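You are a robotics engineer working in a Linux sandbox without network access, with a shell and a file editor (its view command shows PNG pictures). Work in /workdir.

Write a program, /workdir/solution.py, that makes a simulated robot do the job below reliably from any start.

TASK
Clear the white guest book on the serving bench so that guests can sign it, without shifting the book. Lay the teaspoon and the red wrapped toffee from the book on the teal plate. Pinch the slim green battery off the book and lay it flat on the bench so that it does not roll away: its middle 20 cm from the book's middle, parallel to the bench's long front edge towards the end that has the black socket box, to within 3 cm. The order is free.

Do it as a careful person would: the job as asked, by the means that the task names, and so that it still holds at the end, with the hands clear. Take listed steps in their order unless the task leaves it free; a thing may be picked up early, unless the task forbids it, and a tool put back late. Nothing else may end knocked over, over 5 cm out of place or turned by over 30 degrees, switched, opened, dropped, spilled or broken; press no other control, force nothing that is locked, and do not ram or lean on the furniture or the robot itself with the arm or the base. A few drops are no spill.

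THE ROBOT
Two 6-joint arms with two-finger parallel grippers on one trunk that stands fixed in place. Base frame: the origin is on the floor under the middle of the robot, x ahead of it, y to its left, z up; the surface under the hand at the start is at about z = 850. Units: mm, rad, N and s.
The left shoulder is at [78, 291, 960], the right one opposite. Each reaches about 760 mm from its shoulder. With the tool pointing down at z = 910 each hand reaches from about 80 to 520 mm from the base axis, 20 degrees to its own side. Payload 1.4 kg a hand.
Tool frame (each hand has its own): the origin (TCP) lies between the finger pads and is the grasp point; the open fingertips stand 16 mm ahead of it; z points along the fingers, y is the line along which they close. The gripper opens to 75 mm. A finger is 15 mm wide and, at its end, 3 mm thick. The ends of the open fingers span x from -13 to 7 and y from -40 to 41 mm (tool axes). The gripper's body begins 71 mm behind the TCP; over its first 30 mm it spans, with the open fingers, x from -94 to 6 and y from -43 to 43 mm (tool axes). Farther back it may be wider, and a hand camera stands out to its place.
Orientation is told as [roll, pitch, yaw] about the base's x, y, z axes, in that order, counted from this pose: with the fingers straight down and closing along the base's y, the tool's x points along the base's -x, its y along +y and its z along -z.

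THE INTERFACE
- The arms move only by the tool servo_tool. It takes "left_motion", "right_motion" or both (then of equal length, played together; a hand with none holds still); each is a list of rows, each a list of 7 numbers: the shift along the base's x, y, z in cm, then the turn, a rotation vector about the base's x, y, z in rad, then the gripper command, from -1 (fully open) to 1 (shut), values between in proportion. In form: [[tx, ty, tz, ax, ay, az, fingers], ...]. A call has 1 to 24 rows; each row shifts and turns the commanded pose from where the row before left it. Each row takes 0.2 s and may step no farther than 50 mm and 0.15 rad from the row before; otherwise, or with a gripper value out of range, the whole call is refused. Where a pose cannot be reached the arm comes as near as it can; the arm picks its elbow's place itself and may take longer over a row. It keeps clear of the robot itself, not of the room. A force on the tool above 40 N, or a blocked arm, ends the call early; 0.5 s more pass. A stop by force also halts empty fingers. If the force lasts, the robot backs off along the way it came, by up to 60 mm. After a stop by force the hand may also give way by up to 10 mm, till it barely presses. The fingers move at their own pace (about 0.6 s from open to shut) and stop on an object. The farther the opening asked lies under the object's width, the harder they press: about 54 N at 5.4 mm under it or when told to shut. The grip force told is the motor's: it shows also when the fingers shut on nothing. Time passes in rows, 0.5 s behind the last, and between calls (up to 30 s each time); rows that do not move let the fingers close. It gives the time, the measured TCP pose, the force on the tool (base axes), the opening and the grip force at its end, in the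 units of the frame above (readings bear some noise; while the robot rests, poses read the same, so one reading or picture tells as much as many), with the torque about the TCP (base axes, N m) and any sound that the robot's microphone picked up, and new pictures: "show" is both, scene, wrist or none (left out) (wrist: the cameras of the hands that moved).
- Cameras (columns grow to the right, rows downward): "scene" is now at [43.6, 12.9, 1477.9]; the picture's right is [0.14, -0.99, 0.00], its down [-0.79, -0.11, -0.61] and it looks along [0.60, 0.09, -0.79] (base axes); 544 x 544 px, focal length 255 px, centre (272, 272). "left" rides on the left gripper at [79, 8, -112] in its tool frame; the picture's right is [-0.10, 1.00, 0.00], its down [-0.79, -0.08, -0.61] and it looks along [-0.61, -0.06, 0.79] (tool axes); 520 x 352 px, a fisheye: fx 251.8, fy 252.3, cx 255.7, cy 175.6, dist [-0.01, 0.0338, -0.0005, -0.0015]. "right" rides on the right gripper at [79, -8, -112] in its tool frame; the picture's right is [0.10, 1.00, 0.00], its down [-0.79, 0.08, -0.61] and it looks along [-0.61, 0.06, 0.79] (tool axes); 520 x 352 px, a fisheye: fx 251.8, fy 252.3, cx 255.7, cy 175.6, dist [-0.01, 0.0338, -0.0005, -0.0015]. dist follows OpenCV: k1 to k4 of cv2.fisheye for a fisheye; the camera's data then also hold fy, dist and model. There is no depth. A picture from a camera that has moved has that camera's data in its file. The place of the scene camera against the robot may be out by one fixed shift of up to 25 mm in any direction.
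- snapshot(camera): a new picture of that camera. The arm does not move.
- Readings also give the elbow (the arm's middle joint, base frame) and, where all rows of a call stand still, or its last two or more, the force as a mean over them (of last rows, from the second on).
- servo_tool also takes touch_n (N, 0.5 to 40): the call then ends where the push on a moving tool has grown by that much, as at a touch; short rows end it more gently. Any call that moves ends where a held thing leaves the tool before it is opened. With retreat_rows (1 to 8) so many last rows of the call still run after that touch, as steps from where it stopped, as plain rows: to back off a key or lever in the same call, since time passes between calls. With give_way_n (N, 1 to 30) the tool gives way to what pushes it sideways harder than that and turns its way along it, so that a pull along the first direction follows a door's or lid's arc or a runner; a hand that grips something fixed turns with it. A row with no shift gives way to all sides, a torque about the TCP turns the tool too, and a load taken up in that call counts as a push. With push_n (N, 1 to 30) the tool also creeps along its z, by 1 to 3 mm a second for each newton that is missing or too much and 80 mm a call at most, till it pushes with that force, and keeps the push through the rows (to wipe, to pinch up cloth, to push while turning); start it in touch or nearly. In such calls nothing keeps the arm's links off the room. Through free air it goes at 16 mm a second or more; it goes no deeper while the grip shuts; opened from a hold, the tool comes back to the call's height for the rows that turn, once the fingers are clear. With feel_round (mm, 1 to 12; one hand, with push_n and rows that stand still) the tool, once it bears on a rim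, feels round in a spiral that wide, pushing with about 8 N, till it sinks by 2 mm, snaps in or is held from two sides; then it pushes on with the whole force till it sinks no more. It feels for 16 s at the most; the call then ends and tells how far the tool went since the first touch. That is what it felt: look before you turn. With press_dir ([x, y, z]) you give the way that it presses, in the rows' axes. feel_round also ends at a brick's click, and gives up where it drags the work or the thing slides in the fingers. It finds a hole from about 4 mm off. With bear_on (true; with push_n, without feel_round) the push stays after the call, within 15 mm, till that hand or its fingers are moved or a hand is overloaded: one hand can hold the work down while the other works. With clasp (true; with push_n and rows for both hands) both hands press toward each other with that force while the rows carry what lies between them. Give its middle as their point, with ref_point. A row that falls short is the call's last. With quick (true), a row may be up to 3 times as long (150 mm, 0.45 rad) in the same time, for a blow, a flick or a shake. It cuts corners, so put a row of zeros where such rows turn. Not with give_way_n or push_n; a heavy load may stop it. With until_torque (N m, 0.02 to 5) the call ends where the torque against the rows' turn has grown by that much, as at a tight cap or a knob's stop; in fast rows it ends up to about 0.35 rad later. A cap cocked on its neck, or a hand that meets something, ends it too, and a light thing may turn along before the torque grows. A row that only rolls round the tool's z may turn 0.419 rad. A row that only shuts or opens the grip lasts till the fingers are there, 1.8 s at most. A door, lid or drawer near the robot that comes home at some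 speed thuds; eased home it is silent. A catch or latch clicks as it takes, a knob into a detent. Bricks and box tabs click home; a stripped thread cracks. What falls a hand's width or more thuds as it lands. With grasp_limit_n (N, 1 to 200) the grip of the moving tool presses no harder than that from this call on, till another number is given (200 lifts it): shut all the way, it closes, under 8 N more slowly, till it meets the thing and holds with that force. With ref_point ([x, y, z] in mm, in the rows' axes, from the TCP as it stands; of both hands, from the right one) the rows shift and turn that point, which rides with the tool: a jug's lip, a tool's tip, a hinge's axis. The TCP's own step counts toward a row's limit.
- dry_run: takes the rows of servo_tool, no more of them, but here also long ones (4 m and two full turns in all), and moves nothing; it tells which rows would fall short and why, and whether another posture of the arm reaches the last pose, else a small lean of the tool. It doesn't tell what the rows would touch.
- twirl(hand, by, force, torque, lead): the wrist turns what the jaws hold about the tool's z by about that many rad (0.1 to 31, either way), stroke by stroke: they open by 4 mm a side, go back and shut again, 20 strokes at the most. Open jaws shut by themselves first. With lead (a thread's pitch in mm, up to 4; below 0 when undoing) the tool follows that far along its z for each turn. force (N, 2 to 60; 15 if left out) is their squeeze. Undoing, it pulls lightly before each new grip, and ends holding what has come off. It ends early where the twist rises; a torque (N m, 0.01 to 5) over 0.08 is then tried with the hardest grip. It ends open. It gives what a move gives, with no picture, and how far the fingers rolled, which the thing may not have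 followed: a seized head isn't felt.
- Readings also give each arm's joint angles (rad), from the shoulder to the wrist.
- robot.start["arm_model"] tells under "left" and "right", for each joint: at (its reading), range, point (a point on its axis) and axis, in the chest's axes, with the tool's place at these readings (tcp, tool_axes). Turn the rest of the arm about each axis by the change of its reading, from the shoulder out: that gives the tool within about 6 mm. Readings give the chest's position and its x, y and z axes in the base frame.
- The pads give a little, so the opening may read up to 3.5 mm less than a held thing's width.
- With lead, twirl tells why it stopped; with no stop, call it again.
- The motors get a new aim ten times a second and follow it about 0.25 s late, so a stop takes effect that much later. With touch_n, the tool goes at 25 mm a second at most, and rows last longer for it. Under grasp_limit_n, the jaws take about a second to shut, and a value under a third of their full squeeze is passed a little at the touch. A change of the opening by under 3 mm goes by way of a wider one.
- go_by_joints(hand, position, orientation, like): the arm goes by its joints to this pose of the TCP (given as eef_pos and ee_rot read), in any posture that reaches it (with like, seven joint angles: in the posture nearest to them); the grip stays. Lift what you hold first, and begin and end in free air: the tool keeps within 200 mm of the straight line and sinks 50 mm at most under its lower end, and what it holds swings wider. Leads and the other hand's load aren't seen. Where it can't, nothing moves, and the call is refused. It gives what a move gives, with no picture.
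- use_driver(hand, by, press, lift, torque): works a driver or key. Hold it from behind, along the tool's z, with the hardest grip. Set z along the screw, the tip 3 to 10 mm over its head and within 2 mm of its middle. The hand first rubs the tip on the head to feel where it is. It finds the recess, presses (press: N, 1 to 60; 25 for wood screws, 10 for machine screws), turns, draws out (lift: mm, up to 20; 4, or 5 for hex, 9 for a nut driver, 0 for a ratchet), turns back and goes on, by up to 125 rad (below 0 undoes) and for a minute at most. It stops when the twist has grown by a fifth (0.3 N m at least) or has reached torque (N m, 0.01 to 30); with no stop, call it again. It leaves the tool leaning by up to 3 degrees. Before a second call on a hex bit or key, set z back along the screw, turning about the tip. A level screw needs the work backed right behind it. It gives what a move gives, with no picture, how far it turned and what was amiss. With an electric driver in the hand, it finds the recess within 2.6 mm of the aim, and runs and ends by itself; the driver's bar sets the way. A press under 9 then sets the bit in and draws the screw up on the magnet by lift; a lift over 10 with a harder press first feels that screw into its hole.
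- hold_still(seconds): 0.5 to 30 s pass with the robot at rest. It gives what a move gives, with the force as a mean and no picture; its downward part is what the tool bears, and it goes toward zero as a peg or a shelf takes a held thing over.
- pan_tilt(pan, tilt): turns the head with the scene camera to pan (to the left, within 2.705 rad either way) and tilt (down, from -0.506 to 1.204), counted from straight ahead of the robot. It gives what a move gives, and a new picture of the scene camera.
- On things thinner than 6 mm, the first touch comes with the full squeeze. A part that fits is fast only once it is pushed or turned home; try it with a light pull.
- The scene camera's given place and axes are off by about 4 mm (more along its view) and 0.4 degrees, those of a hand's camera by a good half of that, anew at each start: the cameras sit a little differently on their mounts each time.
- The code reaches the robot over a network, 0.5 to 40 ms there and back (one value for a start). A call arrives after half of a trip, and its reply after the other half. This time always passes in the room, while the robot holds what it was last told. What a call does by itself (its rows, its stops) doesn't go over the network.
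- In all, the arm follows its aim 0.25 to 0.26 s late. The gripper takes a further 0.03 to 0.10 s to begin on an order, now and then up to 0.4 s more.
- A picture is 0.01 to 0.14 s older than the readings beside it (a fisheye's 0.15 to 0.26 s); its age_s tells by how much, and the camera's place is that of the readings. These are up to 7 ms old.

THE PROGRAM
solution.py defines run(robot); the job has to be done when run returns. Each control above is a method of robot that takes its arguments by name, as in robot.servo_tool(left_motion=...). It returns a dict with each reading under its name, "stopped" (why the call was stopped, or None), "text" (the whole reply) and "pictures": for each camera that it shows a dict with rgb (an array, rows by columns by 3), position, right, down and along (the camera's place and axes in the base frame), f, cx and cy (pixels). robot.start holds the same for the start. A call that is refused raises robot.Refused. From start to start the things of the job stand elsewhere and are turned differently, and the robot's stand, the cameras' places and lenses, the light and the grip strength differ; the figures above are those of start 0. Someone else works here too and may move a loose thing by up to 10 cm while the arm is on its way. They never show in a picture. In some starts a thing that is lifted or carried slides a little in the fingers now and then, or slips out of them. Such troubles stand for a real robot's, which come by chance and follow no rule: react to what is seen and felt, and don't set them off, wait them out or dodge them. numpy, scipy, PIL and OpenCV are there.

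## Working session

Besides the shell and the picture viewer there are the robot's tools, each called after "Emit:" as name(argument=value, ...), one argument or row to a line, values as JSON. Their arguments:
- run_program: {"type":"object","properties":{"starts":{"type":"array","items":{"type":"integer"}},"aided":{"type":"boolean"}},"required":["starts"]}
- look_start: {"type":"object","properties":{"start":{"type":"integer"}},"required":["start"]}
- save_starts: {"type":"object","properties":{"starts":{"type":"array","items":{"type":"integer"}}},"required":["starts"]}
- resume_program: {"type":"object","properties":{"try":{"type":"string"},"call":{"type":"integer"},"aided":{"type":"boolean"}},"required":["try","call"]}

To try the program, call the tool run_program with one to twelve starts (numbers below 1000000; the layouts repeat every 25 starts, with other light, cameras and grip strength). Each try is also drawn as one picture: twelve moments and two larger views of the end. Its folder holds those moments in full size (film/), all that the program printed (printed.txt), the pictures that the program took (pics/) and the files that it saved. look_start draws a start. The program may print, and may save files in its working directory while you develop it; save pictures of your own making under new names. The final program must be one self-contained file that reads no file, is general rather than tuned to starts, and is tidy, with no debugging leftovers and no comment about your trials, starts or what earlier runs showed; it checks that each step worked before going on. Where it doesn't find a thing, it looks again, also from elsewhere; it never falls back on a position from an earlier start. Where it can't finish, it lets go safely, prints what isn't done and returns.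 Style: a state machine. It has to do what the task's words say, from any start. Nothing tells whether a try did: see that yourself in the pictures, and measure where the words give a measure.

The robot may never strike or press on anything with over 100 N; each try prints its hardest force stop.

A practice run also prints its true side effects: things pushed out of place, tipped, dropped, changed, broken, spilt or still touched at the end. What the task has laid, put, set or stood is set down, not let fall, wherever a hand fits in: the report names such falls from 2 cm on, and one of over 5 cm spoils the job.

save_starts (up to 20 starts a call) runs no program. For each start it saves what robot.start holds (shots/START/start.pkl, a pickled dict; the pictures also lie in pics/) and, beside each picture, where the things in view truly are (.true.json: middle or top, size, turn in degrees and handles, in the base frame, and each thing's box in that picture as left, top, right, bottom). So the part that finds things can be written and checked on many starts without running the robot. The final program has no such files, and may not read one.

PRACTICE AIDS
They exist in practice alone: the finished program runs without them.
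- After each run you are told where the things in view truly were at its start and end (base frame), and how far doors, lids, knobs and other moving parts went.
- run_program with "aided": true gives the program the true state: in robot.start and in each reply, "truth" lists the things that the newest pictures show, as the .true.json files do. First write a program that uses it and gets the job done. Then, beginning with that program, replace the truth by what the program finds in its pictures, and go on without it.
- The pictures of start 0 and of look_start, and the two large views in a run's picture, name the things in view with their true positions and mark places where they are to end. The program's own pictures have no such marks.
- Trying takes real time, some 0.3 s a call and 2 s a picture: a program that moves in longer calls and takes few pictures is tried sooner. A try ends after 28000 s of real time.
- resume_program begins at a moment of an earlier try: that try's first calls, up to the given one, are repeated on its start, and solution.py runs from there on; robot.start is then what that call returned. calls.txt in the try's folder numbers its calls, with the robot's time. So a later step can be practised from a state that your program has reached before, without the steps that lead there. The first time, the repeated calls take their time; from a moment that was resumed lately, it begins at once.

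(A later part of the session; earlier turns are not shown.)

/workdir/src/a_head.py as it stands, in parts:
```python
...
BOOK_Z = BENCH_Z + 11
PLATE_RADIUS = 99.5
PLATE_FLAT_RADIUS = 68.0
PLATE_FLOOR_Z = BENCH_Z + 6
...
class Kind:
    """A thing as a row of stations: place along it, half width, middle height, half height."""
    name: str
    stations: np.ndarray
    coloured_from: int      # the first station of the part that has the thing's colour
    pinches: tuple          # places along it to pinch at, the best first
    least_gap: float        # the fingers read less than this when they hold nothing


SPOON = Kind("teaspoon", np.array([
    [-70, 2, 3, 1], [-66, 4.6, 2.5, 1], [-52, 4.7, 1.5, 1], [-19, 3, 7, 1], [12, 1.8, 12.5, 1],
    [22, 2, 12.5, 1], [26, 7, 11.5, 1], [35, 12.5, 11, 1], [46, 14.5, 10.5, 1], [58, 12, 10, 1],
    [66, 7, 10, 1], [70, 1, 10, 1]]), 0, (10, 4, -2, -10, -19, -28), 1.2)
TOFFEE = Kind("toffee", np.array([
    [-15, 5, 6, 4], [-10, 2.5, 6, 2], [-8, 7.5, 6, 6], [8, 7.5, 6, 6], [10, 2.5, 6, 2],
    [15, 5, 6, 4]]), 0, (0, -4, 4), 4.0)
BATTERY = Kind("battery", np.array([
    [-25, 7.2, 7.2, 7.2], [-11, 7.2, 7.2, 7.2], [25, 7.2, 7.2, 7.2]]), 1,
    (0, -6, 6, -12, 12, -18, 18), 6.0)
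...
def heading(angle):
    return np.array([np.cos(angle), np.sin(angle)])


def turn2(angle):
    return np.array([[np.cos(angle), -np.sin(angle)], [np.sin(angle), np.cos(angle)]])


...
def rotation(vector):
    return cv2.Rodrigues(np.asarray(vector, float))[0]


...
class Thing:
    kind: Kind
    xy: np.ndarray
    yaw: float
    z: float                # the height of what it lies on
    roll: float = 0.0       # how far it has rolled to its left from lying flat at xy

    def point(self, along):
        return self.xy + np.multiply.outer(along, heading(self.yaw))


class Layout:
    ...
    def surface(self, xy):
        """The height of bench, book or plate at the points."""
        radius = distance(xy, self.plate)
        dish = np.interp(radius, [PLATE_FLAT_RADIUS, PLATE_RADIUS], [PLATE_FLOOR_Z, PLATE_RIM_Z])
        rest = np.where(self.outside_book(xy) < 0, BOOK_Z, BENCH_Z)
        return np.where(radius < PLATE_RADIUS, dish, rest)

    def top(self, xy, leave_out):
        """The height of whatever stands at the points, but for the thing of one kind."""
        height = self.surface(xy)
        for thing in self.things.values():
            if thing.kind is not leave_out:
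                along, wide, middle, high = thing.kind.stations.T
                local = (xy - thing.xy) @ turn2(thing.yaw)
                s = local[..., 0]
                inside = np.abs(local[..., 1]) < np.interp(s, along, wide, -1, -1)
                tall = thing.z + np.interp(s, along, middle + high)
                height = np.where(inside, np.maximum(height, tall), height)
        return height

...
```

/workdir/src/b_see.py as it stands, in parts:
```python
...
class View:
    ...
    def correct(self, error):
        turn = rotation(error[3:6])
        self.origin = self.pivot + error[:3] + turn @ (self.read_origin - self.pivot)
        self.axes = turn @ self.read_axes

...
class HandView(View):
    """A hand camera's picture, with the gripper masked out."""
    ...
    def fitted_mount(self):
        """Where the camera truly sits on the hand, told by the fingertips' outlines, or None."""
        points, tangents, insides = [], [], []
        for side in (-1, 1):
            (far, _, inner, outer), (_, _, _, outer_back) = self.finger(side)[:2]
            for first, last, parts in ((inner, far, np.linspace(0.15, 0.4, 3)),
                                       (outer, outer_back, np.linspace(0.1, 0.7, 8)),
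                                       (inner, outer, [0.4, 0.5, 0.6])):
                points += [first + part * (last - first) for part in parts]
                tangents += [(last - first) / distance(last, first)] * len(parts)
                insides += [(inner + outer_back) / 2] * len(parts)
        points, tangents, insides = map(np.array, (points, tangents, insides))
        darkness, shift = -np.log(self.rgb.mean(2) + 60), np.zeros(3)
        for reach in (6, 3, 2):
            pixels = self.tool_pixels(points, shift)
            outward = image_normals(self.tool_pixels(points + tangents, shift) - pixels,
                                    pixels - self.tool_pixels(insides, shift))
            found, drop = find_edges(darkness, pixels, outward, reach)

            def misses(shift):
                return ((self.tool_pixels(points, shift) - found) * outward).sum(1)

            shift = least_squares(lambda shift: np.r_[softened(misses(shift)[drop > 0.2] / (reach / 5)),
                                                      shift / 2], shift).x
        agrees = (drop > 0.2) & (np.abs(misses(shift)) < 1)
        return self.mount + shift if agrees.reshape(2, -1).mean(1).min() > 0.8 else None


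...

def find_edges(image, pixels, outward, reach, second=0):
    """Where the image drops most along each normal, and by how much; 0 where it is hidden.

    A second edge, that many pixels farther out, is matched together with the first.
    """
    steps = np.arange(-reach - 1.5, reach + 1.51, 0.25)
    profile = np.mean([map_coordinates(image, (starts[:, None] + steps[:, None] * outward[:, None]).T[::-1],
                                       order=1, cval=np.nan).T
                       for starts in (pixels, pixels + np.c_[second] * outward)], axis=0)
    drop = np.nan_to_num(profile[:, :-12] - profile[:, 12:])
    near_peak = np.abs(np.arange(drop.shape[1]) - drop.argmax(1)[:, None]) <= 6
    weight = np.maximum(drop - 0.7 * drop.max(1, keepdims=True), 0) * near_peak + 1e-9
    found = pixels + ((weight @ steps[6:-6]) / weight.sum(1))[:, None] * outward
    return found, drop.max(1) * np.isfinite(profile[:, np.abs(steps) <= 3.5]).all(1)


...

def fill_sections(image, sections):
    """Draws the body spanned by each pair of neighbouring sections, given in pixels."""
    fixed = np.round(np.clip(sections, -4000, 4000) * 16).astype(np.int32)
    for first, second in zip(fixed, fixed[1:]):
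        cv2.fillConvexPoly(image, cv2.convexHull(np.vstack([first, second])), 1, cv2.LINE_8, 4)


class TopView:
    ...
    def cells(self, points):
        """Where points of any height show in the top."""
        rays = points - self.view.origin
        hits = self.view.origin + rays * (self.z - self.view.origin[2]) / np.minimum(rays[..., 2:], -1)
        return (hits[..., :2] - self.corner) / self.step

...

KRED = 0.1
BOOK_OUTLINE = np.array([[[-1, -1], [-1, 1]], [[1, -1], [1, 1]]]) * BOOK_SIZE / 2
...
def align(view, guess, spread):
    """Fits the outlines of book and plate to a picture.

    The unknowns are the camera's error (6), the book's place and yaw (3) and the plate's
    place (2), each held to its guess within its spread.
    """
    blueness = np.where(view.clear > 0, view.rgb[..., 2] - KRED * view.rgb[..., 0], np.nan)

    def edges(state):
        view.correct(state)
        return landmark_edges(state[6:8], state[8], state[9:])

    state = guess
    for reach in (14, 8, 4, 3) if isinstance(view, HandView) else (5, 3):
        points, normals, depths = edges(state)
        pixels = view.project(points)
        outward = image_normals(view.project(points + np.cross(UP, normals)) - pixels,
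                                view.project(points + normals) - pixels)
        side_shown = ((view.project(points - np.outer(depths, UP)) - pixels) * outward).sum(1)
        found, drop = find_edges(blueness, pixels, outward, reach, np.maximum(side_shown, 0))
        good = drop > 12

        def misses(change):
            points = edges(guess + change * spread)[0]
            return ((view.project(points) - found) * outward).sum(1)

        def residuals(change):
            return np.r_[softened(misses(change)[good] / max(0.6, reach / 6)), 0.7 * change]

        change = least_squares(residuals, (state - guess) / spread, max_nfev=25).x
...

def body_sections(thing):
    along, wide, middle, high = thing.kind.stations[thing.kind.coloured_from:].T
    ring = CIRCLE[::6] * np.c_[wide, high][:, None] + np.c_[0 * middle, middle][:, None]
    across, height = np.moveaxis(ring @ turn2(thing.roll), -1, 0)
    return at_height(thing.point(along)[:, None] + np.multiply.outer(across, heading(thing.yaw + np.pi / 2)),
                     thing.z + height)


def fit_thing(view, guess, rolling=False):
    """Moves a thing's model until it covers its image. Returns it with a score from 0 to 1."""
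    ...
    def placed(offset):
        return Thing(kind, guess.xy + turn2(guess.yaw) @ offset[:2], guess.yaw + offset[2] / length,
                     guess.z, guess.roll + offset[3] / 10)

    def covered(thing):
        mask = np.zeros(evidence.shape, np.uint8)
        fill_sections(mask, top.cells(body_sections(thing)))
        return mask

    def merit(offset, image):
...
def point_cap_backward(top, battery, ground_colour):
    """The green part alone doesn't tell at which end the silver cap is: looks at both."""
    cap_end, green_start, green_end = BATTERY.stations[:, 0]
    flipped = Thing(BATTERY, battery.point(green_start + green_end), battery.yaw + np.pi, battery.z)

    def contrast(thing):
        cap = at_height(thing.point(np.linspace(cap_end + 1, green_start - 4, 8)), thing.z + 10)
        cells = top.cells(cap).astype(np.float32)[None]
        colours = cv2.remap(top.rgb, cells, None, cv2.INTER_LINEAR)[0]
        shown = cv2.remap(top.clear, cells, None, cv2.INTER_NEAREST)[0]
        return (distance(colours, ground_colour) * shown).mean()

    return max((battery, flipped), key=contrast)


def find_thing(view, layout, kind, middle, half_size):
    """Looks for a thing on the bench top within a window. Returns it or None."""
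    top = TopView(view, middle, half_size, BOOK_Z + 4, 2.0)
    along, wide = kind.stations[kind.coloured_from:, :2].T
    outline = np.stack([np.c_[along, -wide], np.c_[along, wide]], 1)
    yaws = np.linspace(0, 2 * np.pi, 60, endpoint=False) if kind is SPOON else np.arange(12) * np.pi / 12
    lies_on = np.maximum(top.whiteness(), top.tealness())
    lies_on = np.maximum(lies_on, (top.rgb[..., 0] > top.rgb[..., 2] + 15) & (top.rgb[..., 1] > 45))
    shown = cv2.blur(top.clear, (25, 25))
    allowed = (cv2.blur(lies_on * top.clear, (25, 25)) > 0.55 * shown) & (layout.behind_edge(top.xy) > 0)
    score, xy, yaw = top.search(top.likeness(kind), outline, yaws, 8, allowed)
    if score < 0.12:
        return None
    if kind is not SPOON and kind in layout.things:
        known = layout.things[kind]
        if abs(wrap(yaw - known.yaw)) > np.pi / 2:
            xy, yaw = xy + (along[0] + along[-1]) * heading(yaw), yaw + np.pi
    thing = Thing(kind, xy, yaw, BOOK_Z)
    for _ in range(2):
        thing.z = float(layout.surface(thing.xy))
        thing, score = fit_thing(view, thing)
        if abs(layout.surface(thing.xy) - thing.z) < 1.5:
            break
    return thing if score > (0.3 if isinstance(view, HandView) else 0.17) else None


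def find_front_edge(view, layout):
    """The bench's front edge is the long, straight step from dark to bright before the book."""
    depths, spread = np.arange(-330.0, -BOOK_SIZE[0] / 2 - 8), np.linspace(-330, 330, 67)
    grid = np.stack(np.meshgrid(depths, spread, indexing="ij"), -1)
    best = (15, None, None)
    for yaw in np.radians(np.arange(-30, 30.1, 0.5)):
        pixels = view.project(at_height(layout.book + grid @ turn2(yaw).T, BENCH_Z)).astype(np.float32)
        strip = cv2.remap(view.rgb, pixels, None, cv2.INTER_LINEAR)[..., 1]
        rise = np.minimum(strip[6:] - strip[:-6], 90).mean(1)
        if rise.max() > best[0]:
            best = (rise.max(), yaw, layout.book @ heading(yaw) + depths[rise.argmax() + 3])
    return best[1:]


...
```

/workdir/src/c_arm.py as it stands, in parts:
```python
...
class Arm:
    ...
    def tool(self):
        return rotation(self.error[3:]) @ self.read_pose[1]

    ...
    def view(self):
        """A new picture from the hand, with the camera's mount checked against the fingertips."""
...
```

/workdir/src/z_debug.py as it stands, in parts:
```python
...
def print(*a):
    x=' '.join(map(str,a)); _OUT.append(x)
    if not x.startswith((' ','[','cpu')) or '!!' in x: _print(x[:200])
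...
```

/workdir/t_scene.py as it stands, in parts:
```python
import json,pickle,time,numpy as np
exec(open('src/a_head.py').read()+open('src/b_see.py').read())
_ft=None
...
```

```bash
cd /workdir; for k in 4 7; do echo == $k; grep -v -e shift -e move runs/016_start$k/trace.txt | sed -e 's/bat \[[^|]*| //' | cut -c1-200 | awk '/plan teaspoon/{f=1} /plan toffee/{f=0} f' ; done
```

```text
== 4
    plan teaspoon left along 10 aside 0 yaw 0.0 open 25.8 tilt [33.0, 33.0] goal [483.8, 183.9] -0.9 cost 7.7
[55.3 #41] APPROACH
    look 44 [-9.4, -13.8, 1.5] [0.8, -0.8, 1.1] plate [-52.6, 274.9] 68 26 [94, 94, 94, 94, 94, 94, 94]
    sight tea [541.2, -7.9] -0.5 z861 s0.54 (true [541.0, -8.0, 868.0] 0 tilt 0) | tof [541.0, -63.0] -1.9 z861 s0.85 (true [541.0, -63.0, 867.0] 0 tilt 0) mount [] 0
    plan teaspoon left along 10 aside 0 yaw 0.0 open 25.8 tilt [33.0, 33.0] goal [485.3, 184.4] -0.5 cost 7.8
[64.0 #44] STRADDLE
    look 46 [-11.0, -13.9, 1.4] [1.0, -0.6, 1.2] plate [-53.1, 274.8] 66 25 
    sight tea [541.2, -7.7] -0.6 z861 s0.56 (true [541.0, -8.0, 868.0] 0 tilt 0) | tof [541.0, -62.8] -1.3 z861 s0.85 (true [541.0, -63.0, 867.0] 0 tilt 0) mount [[-0.8, 0.3, 1.7]] 1
      creep None err [0.6, -0.1, -0.5]
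    look 52 [-11.1, -13.7, 1.0] [1.0, -0.5, 1.3] plate [-53.4, 274.6] 60 23 
    sight tea [541.5, -7.4] 0.0 z861 s0.44 (true [541.0, -8.0, 868.0] 0 tilt 0) | tof [541.0, -62.7] -1.9 z861 s0.84 (true [541.0, -63.0, 867.0] 0 tilt 0) mount [[-0.7, 0.2, 1.4]] 2
[73.4 #52] PINCH
      fingers 0.0 gap 4.5 26.2 [537.4, -20.5, 884.1]
[76.8 #53] CARRY
   !! 82.2 ["left joints allow a turn about the tool's z of: [2.269, -1.92]", 'stopped in row 16 (left hand): the held thing left the tool; the commanded pose is now the measured one']
carry: stopped in row 16 (left hand): the held thing left the tool; the commanded pose is now the measured one
[82.2 #55] RECOVER
      fingers 25.8 gap 25.8 0.0 [491.9, 174.0, 901.3]
[83.5 #56] SURVEY
    survey book [532.0, -90.6] edge 0.0 173.0 tea [503.0, 151.4] -0.7 z856 s0.00 (true [500.0, 152.0, 866.0] -2 tilt 3) | tof [539.5, -63.1] 0.4 z861 s0.00 (true [541.0, -63.0, 867.0] 0 tilt 0) goal m
[90.4 #60] CHOOSE
    plan teaspoon left along -2 aside 0 yaw 0.0 open 26.7 tilt [25.0, 25.0] goal [484.2, 183.8] -0.7 cost 3.9
[90.4 #60] APPROACH
    look 63 [-10.5, -14.3, 1.9] [1.2, -0.6, 1.4] plate [-52.9, 273.9] 68 40 [108, 107, 107, 107, 108, 108, 108]
    sight tea [506.7, 151.4] -1.1 z856 s0.57 (true [500.0, 152.0, 866.0] -2 tilt 3) | tof [539.5, -63.1] 0.4 z861 s0.00 (true [541.0, -63.0, 867.0] 0 tilt 0) mount [[-0.7, 0.2, 1.4]] 2
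    plan teaspoon left along -10 aside 0 yaw 0.0 open 27.3 tilt [25.0, 25.0] goal [485.1, 183.2] -1.1 cost 4.8
[97.4 #63] STRADDLE
    look 65 [-9.2, -12.5, 1.3] [1.2, -0.5, 1.6] plate [-52.1, 273.8] 69 37 
    sight tea [510.2, 150.5] -1.7 z856 s0.56 (true [500.0, 152.0, 866.0] -2 tilt 3) | tof [539.5, -63.1] 0.4 z861 s0.00 (true [541.0, -63.0, 867.0] 0 tilt 0) mount [[-0.6, 0.2, 1.3]] 3
      creep None err [-0.1, 0.1, -1.1]
    look 73 [-9.3, 6.4, 2.0] [1.2, -0.6, 1.7] plate [-52.0, 292.2] 51 36 
    sight tea [513.0, 168.9] -2.5 z856 s0.49 (true [500.0, 152.0, 866.0] -2 tilt 3) | tof [539.5, -63.1] 0.4 z861 s0.00 (true [541.0, -63.0, 867.0] 0 tilt 0) mount [[-0.5, 0.2, 0.8]] 4
[110.1 #74] APPROACH
    look 76 [-7.9, 2.8, 3.2] [0.4, 0.4, 0.1] plate [-52.0, 289.6] 74 36 
    sight tea [509.9, 166.4] -3.7 z856 s0.59 (true [500.0, 152.0, 866.0] -2 tilt 3) | tof [539.5, -63.1] 0.4 z861 s0.00 (true [541.0, -63.0, 867.0] 0 tilt 0) mount [[-0.5, 0.2, 0.8]] 4
    plan teaspoon left along -10 aside 0 yaw 0.0 open 27.3 tilt [25.0, 25.0] goal [486.0, 198.6] -3.7 cost 4.4
[111.5 #76] STRADDLE
    look 78 [-9.1, -12.5, 1.2] [1.1, -0.4, 1.5] plate [-52.4, 273.9] 70 37 
    sight tea [510.4, 150.6] -2.4 z856 s0.56 (true [500.0, 152.0, 866.0] -2 tilt 3) | tof [539.5, -63.1] 0.4 z861 s0.00 (true [541.0, -63.0, 867.0] 0 tilt 0) mount [[-0.6, 0.2, 1.3]] 5
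[114.4 #78] APPROACH
    look 80 [-9.7, -13.2, 1.0] [1.3, -0.4, 1.3] plate [-52.6, 274.0] 73 37 
    sight tea [509.2, 150.7] -2.1 z856 s0.58 (true [500.0, 152.0, 866.0] -2 tilt 3) | tof [539.5, -63.1] 0.4 z861 s0.00 (true [541.0, -63.0, 867.0] 0 tilt 0) mount [[-0.6, 0.2, 1.4]] 6
    plan teaspoon left along -10 aside 0 yaw 0.0 open 27.3 tilt [25.0, 25.0] goal [485.4, 183.2] -2.1 cost 4.7
[116.5 #80] STRADDLE
    look 82 [-9.6, -13.9, 1.8] [1.2, -0.5, 1.2] plate [-52.5, 274.0] 71 37 
    sight tea [510.6, 150.5] -2.2 z856 s0.60 (true [500.0, 152.0, 866.0] -2 tilt 3) | tof [539.5, -63.1] 0.4 z861 s0.00 (true [541.0, -63.0, 867.0] 0 tilt 0) mount [[-0.6, 0.2, 1.1]] 7
      creep None err [-0.1, -0.6, 0.9]
    look 87 [-9.8, -14.7, 2.1] [1.2, -0.6, 1.3] plate [-51.9, 273.6] 68 37 
    sight tea [512.6, 149.8] -2.9 z856 s0.51 (true [500.0, 152.0, 866.0] -2 tilt 3) | tof [539.5, -63.1] 0.4 z861 s0.00 (true [541.0, -63.0, 867.0] 0 tilt 0) mount [[-0.7, 0.2, 1.2]] 8
[123.2 #87] PINCH
    look 89 [-9.8, -15.0, 1.8] [1.2, -0.6, 1.4] plate [-52.0, 273.3] 68 35 
pinch: the teaspoon isn't where it was
[125.0 #89] RECOVER
[125.0 #89] SURVEY
    survey book [532.0, -90.5] edge 0.0 173.0 tof [539.5, -63.1] 0.4 z861 s0.00 (true [541.0, -63.0, 867.0] 0 tilt 0) | tea [502.0, 151.6] -1.0 z856 s0.00 (true [500.0, 152.0, 866.0] -2 tilt 3) goal m
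[135.7 #94] CHOOSE
    plan teaspoon left along -2 aside 0 yaw 0.0 open 26.7 tilt [25.0, 25.0] goal [484.2, 183.9] -1.0 cost 3.9
[135.7 #94] APPROACH
    look 97 [-9.6, -12.6, 1.4] [1.1, -0.4, 1.4] plate [-53.1, 274.1] 69 41 [110, 110, 109, 109, 109, 109, 110]
    sight tof [539.5, -63.1] 0.4 z861 s0.00 (true [541.0, -63.0, 867.0] 0 tilt 0) | tea [508.7, 151.2] -1.7 z856 s0.58 (true [500.0, 152.0, 866.0] -2 tilt 3) mount [[-0.7, 0.2, 1.3]] 9
    plan teaspoon left along -10 aside 0 yaw 0.0 open 27.3 tilt [25.0, 25.0] goal [484.9, 183.4] -1.7 cost 4.8
[142.2 #97] STRADDLE
    look 99 [-9.1, -12.2, 2.0] [1.2, -0.7, 1.6] plate [-52.3, 273.8] 71 37 
    sight tof [539.5, -63.1] 0.4 z861 s0.00 (true [541.0, -63.0, 867.0] 0 tilt 0) | tea [510.7, 150.5] -2.2 z856 s0.56 (true [500.0, 152.0, 866.0] -2 tilt 3) mount [[-0.4, 0.2, 0.8]] 10
      creep None err [-0.7, -0.4, -0.2]
    look 105 [-8.7, -12.3, 1.8] [1.3, -0.6, 1.6] plate [-51.8, 273.5] 68 37 
    sight tof [539.5, -63.1] 0.4 z861 s0.00 (true [541.0, -63.0, 867.0] 0 tilt 0) | tea [513.4, 149.7] -2.5 z856 s0.51 (true [500.0, 152.0, 866.0] -2 tilt 3) mount [[-0.4, 0.2, 0.8]] 10
[150.2 #105] PINCH
      fingers 0.0 gap 5.1 25.0 [487.3, 137.9, 876.2]
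[153.3 #106] CARRY
    look 109 [-9.6, -14.8, 1.1] [1.3, -0.4, 1.3] plate [-52.5, 273.3] 70 50 
[157.1 #109] SET_DOWN
      touch True z-expected [4.2, -0.6, -2.4] [3.8, 3.3, 2.2, -0.2, -1.3, -2.7, -2.7, -2.9, -2.4]
[170.7 #127] RELEASE
      fingers 10.1 gap 9.3 0.1 [471.3, 183.3, 873.9]
      fingers 27.3 gap 27.5 0.0 [472.2, 181.7, 874.2]
[175.7 #130] SURVEY
    survey book [532.2, -90.7] edge 0.0 173.0 tea [483.0, 196.8] -1.8 z856 s0.00 (true [484.0, 198.0, 864.0] -2 tilt 2) | tof [539.2, -63.0] -2.5 z861 s0.00 (true [541.0, -63.0, 867.0] 0 tilt 0) goal 
[182.6 #134] CHOOSE
== 7
    plan teaspoon left along 10 aside 0 yaw 0.0 open 25.8 tilt [25.0, 25.0] goal [488.4, 264.1] 0.7 cost 3.4
[64.0 #49] APPROACH
    look 52 [10.1, 19.8, -3.5] [2.0, 1.0, -0.2] plate [-61.7, 259.1] 53 25 [78, 78, 78, 78, 65, 78, 78]
    sight tea [530.0, 61.8] -0.5 z861 s0.57 (true [534.0, 60.0, 868.0] 0 tilt 0) | tof [535.0, 5.1] -1.3 z861 s0.82 (true [534.0, 5.0, 867.0] 0 tilt 0) mount [] 0
    plan teaspoon left along 10 aside 0 yaw 0.0 open 25.8 tilt [25.0, 25.0] goal [490.6, 263.7] -0.5 cost 3.3
[72.3 #52] STRADDLE
    look 54 [10.8, 19.3, -2.6] [2.1, 0.7, -0.1] plate [-63.7, 258.6] 64 25 
    sight tea [532.5, 60.3] 0.5 z861 s0.68 (true [534.0, 60.0, 868.0] 0 tilt 0) | tof [533.5, 5.4] -1.1 z861 s0.84 (true [534.0, 5.0, 867.0] 0 tilt 0) mount [[2.5, 0.7, 1.2]] 1
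      creep None err [-0.8, 0.4, 0.3]
    look 59 [10.5, 18.7, -2.4] [2.1, 0.8, -0.2] plate [-63.8, 258.6] 63 24 
    sight tea [532.7, 60.1] 0.5 z861 s0.60 (true [534.0, 60.0, 868.0] 0 tilt 0) | tof [533.5, 5.7] -1.1 z861 s0.85 (true [534.0, 5.0, 867.0] 0 tilt 0) mount [[2.5, 0.7, 1.3]] 2
[81.3 #59] PINCH
      fingers 0.0 gap 4.5 29.0 [549.3, 75.2, 880.5]
[84.9 #60] CARRY
   !! 87.3 ["left joints allow a turn about the tool's z of: [2.618, -1.571]", 'stopped in row 6 (left hand): the held thing left the tool; the commanded pose is now the measured one']
carry: stopped in row 6 (left hand): the held thing left the tool; the commanded pose is now the measured one
[87.3 #61] RECOVER
      fingers 25.8 gap 26.1 0.2 [550.7, 74.5, 913.0]
[88.7 #62] SURVEY
    survey book [546.5, 4.9] edge 1.0 167.0 tea [525.0, 60.6] -1.7 z861 s0.00 (true [527.0, 61.0, 868.0] -2 tilt 5) | tof [533.0, 4.8] -1.1 z861 s0.00 (true [534.0, 5.0, 867.0] 0 tilt 0) goal miss [0.
[96.0 #66] CHOOSE
    plan teaspoon left along 10 aside 0 yaw 0.0 open 25.8 tilt [25.0, 25.0] goal [488.6, 264.1] -1.7 cost 3.2
[96.0 #66] APPROACH
    look 69 [10.5, 16.6, -1.6] [2.0, 0.4, -0.4] plate [-63.5, 258.8] 72 24 [96, 96, 96, 96, 96, 96, 96]
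    sight tea [518.3, 37.5] -8.8 z861 s0.61 (true [526.0, 35.0, 868.0] -11 tilt 13) | tof [533.5, 5.2] -1.3 z861 s0.83 (true [534.0, 5.0, 867.0] 0 tilt 0) mount [[2.5, 0.7, 1.3]] 2
    plan teaspoon left along 4 aside 0 yaw 0.0 open 19.2 tilt [25.0, 25.0] goal [488.9, 262.8] -8.8 cost 5.9
[104.0 #69] STRADDLE
    look 71 [11.5, 20.1, -2.4] [2.3, 0.5, -0.1] plate [-62.9, 259.1] 82 22 
    sight tea [523.4, 36.1] -9.5 z861 s0.55 (true [526.0, 35.0, 868.0] -11 tilt 13) | tof [533.5, 5.2] -0.4 z861 s0.82 (true [534.0, 5.0, 867.0] 0 tilt 0) mount [[2.5, 0.7, 1.3]] 2
      creep None err [-0.8, -0.2, 0.0]
    look 79 [11.5, 19.5, -1.9] [2.4, 0.7, -0.2] plate [-62.9, 259.1] 81 19 
    sight tea [525.1, 34.3] -10.8 z861 s0.38 (true [526.0, 35.0, 868.0] -11 tilt 13) | tof [533.5, 5.4] -0.8 z861 s0.88 (true [534.0, 5.0, 867.0] 0 tilt 0) mount [[2.5, 0.7, 1.3]] 2
[115.0 #79] PINCH
    look 81 [11.6, 19.7, -1.8] [2.4, 0.6, -0.1] plate [-62.9, 259.1] 81 19 
    sight tea [525.4, 34.3] -10.8 z861 s0.38 (true [526.0, 35.0, 868.0] -11 tilt 13) | tof [533.5, 5.1] -1.9 z861 s0.87 (true [534.0, 5.0, 867.0] 0 tilt 0) mount [[2.5, 0.7, 1.3]] 2
    look 83 [11.9, 19.8, -1.7] [2.5, 0.6, -0.1] plate [-62.9, 259.1] 81 19 
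    sight tea [525.7, 34.5] -10.3 z861 s0.39 (true [526.0, 35.0, 868.0] -11 tilt 13) | tof [533.5, 5.1] -1.9 z861 s0.87 (true [534.0, 5.0, 867.0] 0 tilt 0) mount [[2.5, 0.7, 1.3]] 2
      fingers 0.0 gap 4.9 28.1 [535.3, 49.0, 882.9]
[121.9 #84] CARRY
   !! 125.0 ["left joints allow a turn about the tool's z of: [2.443, -1.571]", 'stopped in row 1 (left hand): the held thing left the tool; the commanded pose is now the measured one']
carry: stopped in row 1 (left hand): the held thing left the tool; the commanded pose is now the measured one
[125.0 #86] RECOVER
      fingers 19.2 gap 19.1 0.1 [536.0, 48.8, 916.0]
[126.3 #87] SURVEY
    survey book [546.9, 4.7] edge 1.0 167.0 tea [515.6, 35.3] -14.1 z861 s0.00 (true [518.0, 35.0, 868.0] -14 tilt 3) | tof [533.0, 5.7] -1.1 z861 s0.00 (true [534.0, 5.0, 867.0] 0 tilt 0) goal miss [
[133.8 #91] CHOOSE
    plan teaspoon left along -10 aside 0 yaw 0.0 open 27.3 tilt [25.0, 25.0] goal [488.7, 262.8] -14.1 cost 6.1
[133.8 #91] APPROACH
    look 94 [12.1, 18.9, -1.5] [2.3, 0.5, -0.2] plate [-63.9, 259.6] 84 21 [105, 105, 105, 105, 105, 105, 105]
    sight tea [517.7, 35.2] -13.9 z861 s0.58 (true [518.0, 35.0, 868.0] -14 tilt 3) | tof [534.2, 4.7] -2.7 z861 s0.82 (true [534.0, 5.0, 867.0] 0 tilt 0) mount [[2.5, 0.7, 1.3]] 2
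    plan teaspoon left along -10 aside 0 yaw 0.0 open 27.3 tilt [25.0, 25.0] goal [488.7, 262.8] -13.9 cost 6.1
[141.9 #94] STRADDLE
    look 96 [11.1, 17.5, -1.3] [2.4, 0.5, -0.3] plate [-63.9, 259.6] 82 21 
    sight tea [517.6, 34.9] -14.2 z861 s0.58 (true [518.0, 35.0, 868.0] -14 tilt 3) | tof [534.2, 4.7] -2.7 z861 s0.82 (true [534.0, 5.0, 867.0] 0 tilt 0) mount [[2.5, 0.7, 1.3]] 2
      creep None err [-0.3, 0.5, 0.2]
    look 102 [11.0, 17.1, -1.4] [2.4, 0.6, -0.3] plate [-63.9, 259.6] 77 20 
    sight tea [518.6, 35.0] -13.5 z861 s0.49 (true [518.0, 35.0, 868.0] -14 tilt 3) | tof [534.2, 4.7] -2.7 z861 s0.82 (true [534.0, 5.0, 867.0] 0 tilt 0) mount [[2.7, 0.7, 1.0]] 3
[150.0 #102] PINCH
      fingers 0.0 gap 5.6 27.9 [517.9, 52.7, 880.7]
[153.3 #103] CARRY
    look 106 [9.4, 12.9, -1.3] [1.6, 1.0, -0.3] plate [-61.9, 257.6] 96 52 
[159.7 #106] SET_DOWN
      touch True z-expected [0.9, -0.1, -2.8] [6.6, 5.6, 3.2, 0.8, -0.3, -2.4, -2.8, -3.0, -2.8]
[169.3 #118] RELEASE
      fingers 10.6 gap 10.8 0.0 [477.0, 263.8, 874.3]
      fingers 27.3 gap 27.8 0.1 [476.7, 262.9, 874.4]
[174.1 #121] SURVEY
    survey book [547.2, 5.0] edge 1.0 167.0 tea [474.6, 247.7] -14.3 z856 s0.00 (true [479.0, 249.0, 863.0] -15 tilt 5) | tof [533.0, 4.5] 0.8 z861 s0.00 (true [534.0, 5.0, 867.0] 0 tilt 0) goal miss 
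[180.4 #125] CHOOSE
```

```bash
cd /workdir; python3 ov.py 016_start3 12 23; cp pics/ov.png pics/ova.png; python3 ov.py 016_start6 10 12; cp pics/ov.png pics/ovb.png; python3 ov.py 016_start4 73 89; python3 -c "
import cv2,numpy as np
im=np.vstack([cv2.imread(f'pics/{n}.png') for n in ('ova','ovb','ov')])
cv2.imwrite('pics/ov.png',im)"
```

```text
(no output)
```

View /workdir/pics/ov.png

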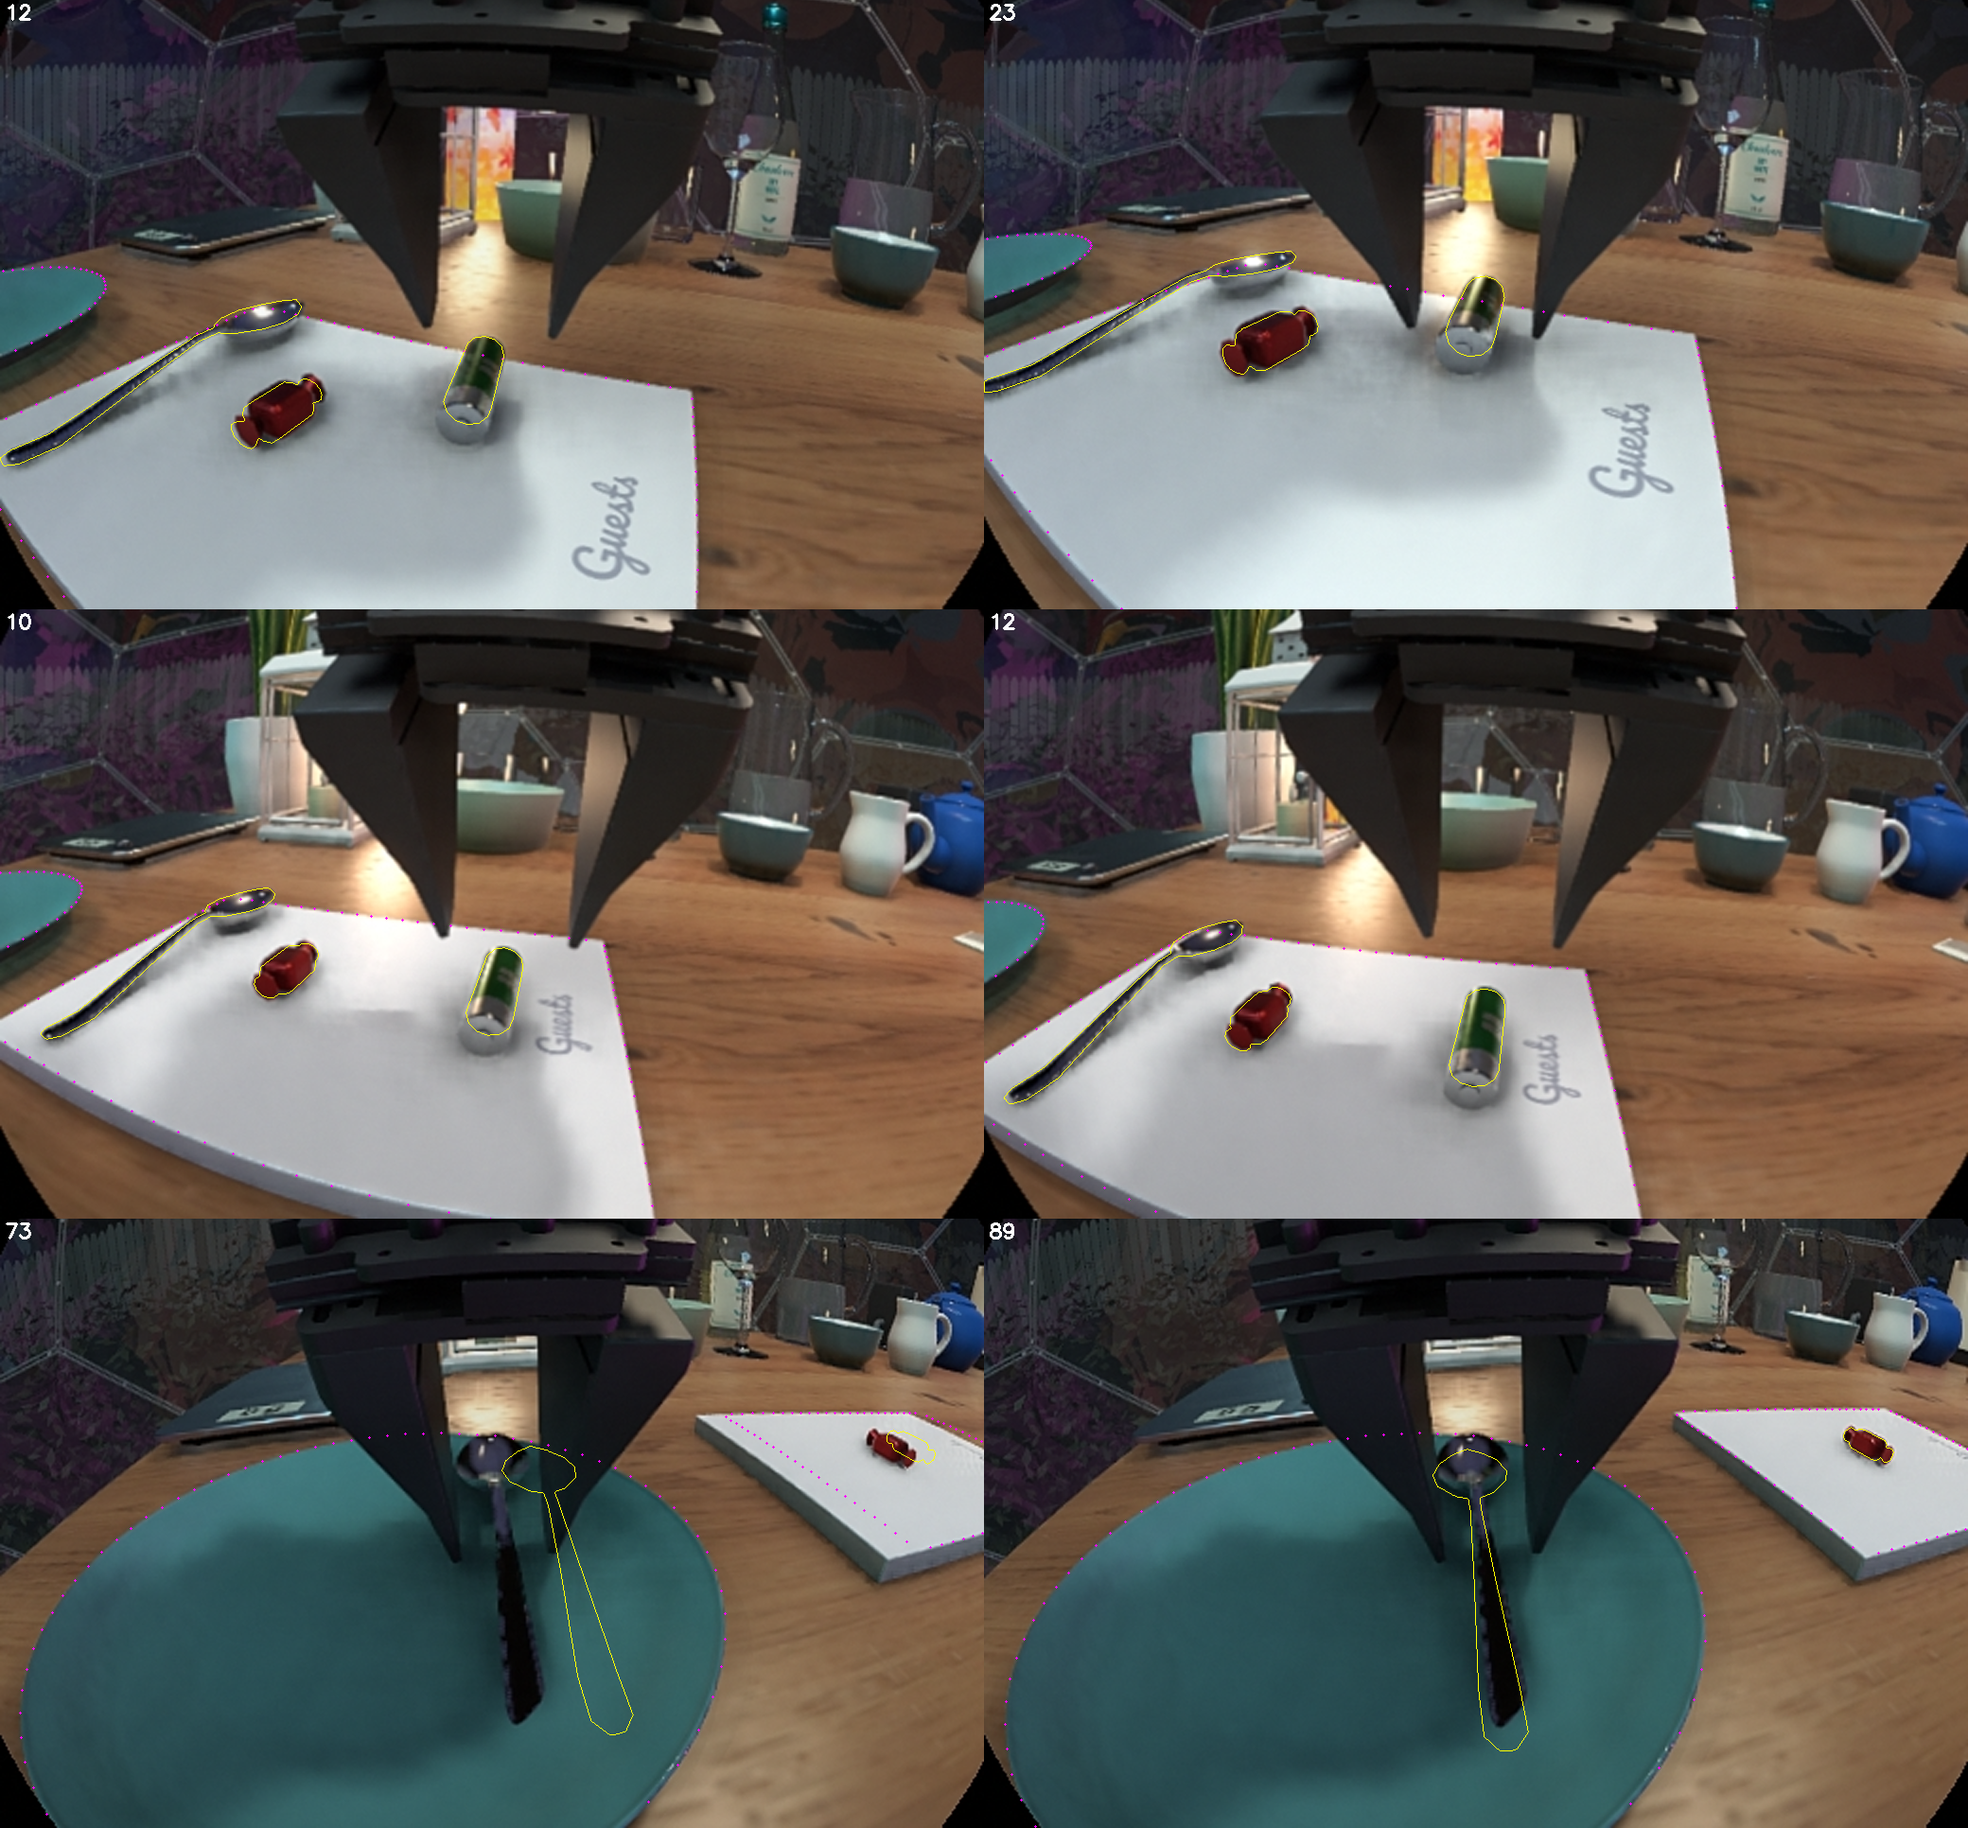

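```bash
cd /workdir; cp src/b_see.py /tmp/b_see_old.py; python3 - <<'E'
p='src/b_see.py'; s=open(p).read()
a=s.index("def find_edges("); b=s.index("    drop = np.nan_to_num(")
s=s[:a]+'''def find_edges(layers, outward, reach):
    """Where images drop most along each normal, and by how much; 0 where they are hidden.

    Each layer is an image and the pixels of an edge expected in it; all are matched together.
    Returns the pixels of the first layer's edge.
    """
    steps, pixels = np.arange(-reach - 1.5, reach + 1.51, 0.25), layers[0][1]
    profile = sum(map_coordinates(image, (starts[:, None] + steps[:, None] * outward[:, None]).T[::-1],
                                  order=1, cval=np.nan).T for image, starts in layers)
'''+s[b:]
s=s.replace("find_edges(darkness, pixels, outward, reach)","find_edges([(darkness, pixels)], outward, reach)")
s=s.replace('''    blueness = np.where(view.clear > 0, view.rgb[..., 2] - KRED * view.rgb[..., 0], np.nan)
''','''    red, green, blue = np.where(view.clear > 0, np.moveaxis(view.rgb, -1, 0), np.nan)
    blueness = blue - red
''')
s=s.replace('''        found, drop = find_edges(blueness, pixels, outward, reach, np.maximum(side_shown, 0))
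        good = drop > 12
''','''        feet = pixels + np.maximum(side_shown, 0)[:, None] * outward
        found, drop = find_edges([(KG * green, pixels), (blueness, feet)], outward, reach)
        good = drop > 18
''')
s=s.replace("KRED = 0.1","KG = 0.7")
s=s.replace('''def body_sections(thing):
    along, wide, middle, high = thing.kind.stations[thing.kind.coloured_from:].T
''','''def body_sections(thing):
    along, wide, middle, high = thing.kind.stations.T
''')
s=s.replace("""                     thing.z + height)
""","""                     thing.z + thing.slope * along[:, None] + height)
""")
s=s.replace('''        return Thing(kind, guess.xy + turn2(guess.yaw) @ offset[:2], guess.yaw + offset[2] / length,
                     guess.z, guess.roll + offset[3] / 10)
''','''        return replace(guess, xy=guess.xy + turn2(guess.yaw) @ offset[:2],
                       yaw=guess.yaw + offset[2] / length, roll=guess.roll + offset[3] / 10)
''')
s=s.replace('''        mask = np.zeros(evidence.shape, np.uint8)
        fill_sections(mask, top.cells(body_sections(thing)))
        return mask
''','''        mask, sections = np.zeros(evidence.shape, np.uint8), top.cells(body_sections(thing))
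        fill_sections(mask, sections[kind.coloured_from:])
        if (view.origin[:2] - thing.xy) @ heading(thing.yaw) < 0:
            fill_sections(mask, sections[:kind.coloured_from + 1], 0)
        return mask
''')
s=s.replace("def fill_sections(image, sections):","def fill_sections(image, sections, value=1):")
s=s.replace("np.vstack([first, second])), 1, cv2.LINE_8, 4)","np.vstack([first, second])), value, cv2.LINE_8, 4)")
s=s.replace("    flipped = Thing(BATTERY, battery.point(green_start + green_end), battery.yaw + np.pi, battery.z)\n",
"    flipped = replace(battery, xy=battery.point(green_start + green_end), yaw=battery.yaw + np.pi)\n")
a=s.index("    thing = Thing(kind, xy, yaw, BOOK_Z)"); b=s.index("def find_front_edge")
s=s[:a]+'''    thing, score = settle_thing(view, layout, layout.laid(kind, xy, yaw))
    return thing if score > (0.3 if isinstance(view, HandView) else 0.17) else None


def settle_thing(view, layout, guess):
    """Fits a thing, and again as long as its new place gives it another height."""
    for _ in range(3):
        thing, score = fit_thing(view, guess)
        guess = layout.laid(thing.kind, thing.xy, thing.yaw)
        if abs(guess.z - thing.z) < 1:
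            break
    return thing, score


'''+s[b:]
open(p,'w').write(s)

p='src/a_head.py'; s=open(p).read()
s=s.replace("PLATE_FLAT_RADIUS = 68.0","PLATE_FLAT_RADIUS = 63.0")
s=s.replace("""    pinches: tuple ""","""    feet: tuple             # the two places along it on which it rests
    pinches: tuple """)
s=s.replace("]), 0, (10, 4, -2, -10, -19, -28), 1.2)","]), 0, (-55, 46), (10, 4, -2, -10, -19, -28), 1.2)")
s=s.replace("]), 0, (0, -4, 4), 4.0)","]), 0, (-7, 7), (0, -4, 4), 4.0)")
s=s.replace("""]), 1,
    (0, -6,""","""]), 1, (-20, 20),
    (0, -6,""")
s=s.replace("""    z: float                # the height of what it lies on
""","""    z: float                # the height of what it lies on, under its middle
    slope: float = 0.0      # how that rises along it
""")
s=s.replace("""    def top(self, xy, leave_out):""","""    def laid(self, kind, xy, yaw):
        \"\"\"A thing as it would rest at this place.\"\"\"
        heights = self.surface(xy + np.multiply.outer(kind.feet, heading(yaw)))
        slope, z = np.polyfit(kind.feet, heights, 1)
        middle = float(self.surface(xy))
        return Thing(kind, xy, yaw, z, slope) if kind is SPOON else Thing(kind, xy, yaw, middle)

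    def top(self, xy, leave_out):""")
s=s.replace("tall = thing.z + np.interp","tall = thing.z + thing.slope * s + np.interp")
open(p,'w').write(s)
E
cat > t_align.py <<'E'
import sys,pickle,glob,numpy as np,types
from multiprocessing import Pool
def load(path,**kw):
    m=types.ModuleType('m'); sys.modules['m']=m; exec(open('src/a_head.py').read()+open(path).read(),m.__dict__); m.__dict__.update(kw); return m
def views(S,run):
    d=pickle.load(open(run+'/log.pkl','rb'))
    T={t['name']:t for t in d['start']['truth']}; i=0
    for e in d['ev']:
        while i<e['n']: T.update({t['name']:t for t in d['log'][i][2].get('truth',[])}); i+=1
        rep=d['log'][e['n']-1][2]; side=list(rep['pictures'])[0]; pic=rep['pictures'][side]
        if side=='scene': continue
        tcp=np.array(rep[side+'_eef_pos']); tool=S.Rotation.from_euler('xyz',rep[side+'_ee_rot']).as_matrix()@S.TOOL_DOWN
        st=e['state']; R=S.rotation(st[3:6])
        v=S.HandView(pic,tcp,tool,rep[side+'_finger_gap'],tool.T@R.T@(e['origin']-tcp-st[:3]),tool.T@R.T@e['axes'])
        v.correct(st); yield e,v,dict(T),side,rep
def work(a):
    run,path,kw=a; S=load(path,**kw); out=[]; rng=np.random.default_rng(0)
    for e,v,T,side,rep in list(views(S,run))[::2]:
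        spread=np.array([4]*3+[.02]*3+[.01,.01,1e-4,6,6])
        g=e['state'].copy(); off=g[6:8]-T['guest book']['centre'][:2]; g[9:]=T['side plate']['centre'][:2]+off
        g[:6]+=rng.normal(size=6)*[2,2,2,.008,.008,.008]
        f=S.align(v,g,spread); s=f.state; v.correct(s); errs=[]
        t=T['wrapped toffee']
        if t['centre'][2]==867 and abs(t['tilt'])<20 and rep[side+'_finger_gap']>16:
            th,sc=S.fit_thing(v,S.Thing(S.TOFFEE,np.array(t['centre'][:2])+off,np.radians(t['yaw']),861.))
            if sc>.4: errs.append(th.xy-off-t['centre'][:2])
        out.append((run[5:],e['n'],side,s[:6]-e['state'][:6],f.on_book,f.on_plate,s[9:]-off-T['side plate']['centre'][:2],errs))
    return out
if __name__=='__main__':
    runs=[r for p in sys.argv[1].split(',') for r in sorted(glob.glob(f'runs/{p}*'))]
    for path,kw in [('src/b_see.py',dict(KG=k)) for k in map(float,sys.argv[2].split(','))]:
        with Pool(2) as p: res=sum(p.map(work,[(r,path,kw) for r in runs]),[])
        pl=np.array([r[6] for r in res if r[5]>=22]); er=np.array([x for r in res for x in r[7]])
        print(path,kw,len(res),'book n',np.mean([r[4] for r in res]).round(1),'plate n',np.mean([r[5] for r in res]).round(1),'plate',pl.mean(0).round(1),pl.std(0).round(1),'toffee',len(er),er.mean(0).round(2),er.std(0).round(2))
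        for r in res:
            if np.abs(r[3][:3]).max()>5 or np.abs(r[6]).max()>5 or any(np.abs(x).max()>3 for x in r[7]): print('   ',r[:3],r[3][:3].round(1),np.degrees(r[3][3:]).round(1),r[4],r[5],r[6].round(1),[x.round(1) for x in r[7]])
E
time python3 t_align.py 015,016 0.3,0.6,1
```

```text
src/b_see.py {'KG': 0.3} 113 book n 67.1 plate n 25.0 plate [-1.1 -0.2] [1.7 0.5] toffee 98 [-0.22  0.2 ] [0.67 0.31]
    ('015_start18', 19, 'right') [ 3.9 14.2 -9.4] [ 0.1 -4.7  0.4] 54 0 [0. 0.] []
    ('016_start4', 76, 'left') [ -2.  -16.6  -1.1] [ 0.8 -1.   1.2] 74 41 [ 0.6 -0.3] [array([0. , 0.3])]
    ('016_start5', 132, 'left') [-1.1  0.6 -0.1] [-0.1 -0.   0.1] 85 27 [-2.8  0.1] [array([-3.2,  0.9])]
    ('016_start7', 54, 'left') [ 0.  -0.1 -0.2] [-0.  0.  0.] 64 25 [-5.1 -1.5] [array([-0.5,  0.4])]
src/b_see.py {'KG': 0.6} 113 book n 66.9 plate n 25.0 plate [-0.8 -0.2] [1.6 0.5] toffee 98 [-0.09  0.19] [0.59 0.3 ]
    ('015_start18', 19, 'right') [ 5.1 11.9 -8.6] [ 0.7 -3.7  1.4] 54 0 [0. 0.] []
    ('016_start4', 76, 'left') [ -1.9 -16.7  -1.1] [ 0.8 -1.   1.2] 74 41 [ 0.7 -0.5] [array([0. , 0.3])]
src/b_see.py {'KG': 1.0} 113 book n 66.8 plate n 25.0 plate [-0.6 -0.2] [1.6 0.6] toffee 98 [-0.01  0.19] [0.59 0.28]
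    ('015_start18', 19, 'right') [ 5.  12.4 -8.8] [ 0.6 -3.8  1.2] 52 0 [0. 0.] []
    ('016_start4', 76, 'left') [ -1.9 -16.8  -1.1] [ 0.8 -1.   1.2] 74 40 [ 0.8 -0.6] [array([0. , 0.3])]
real	1m7.220s
user	2m1.021s
sys	0m7.050s
```

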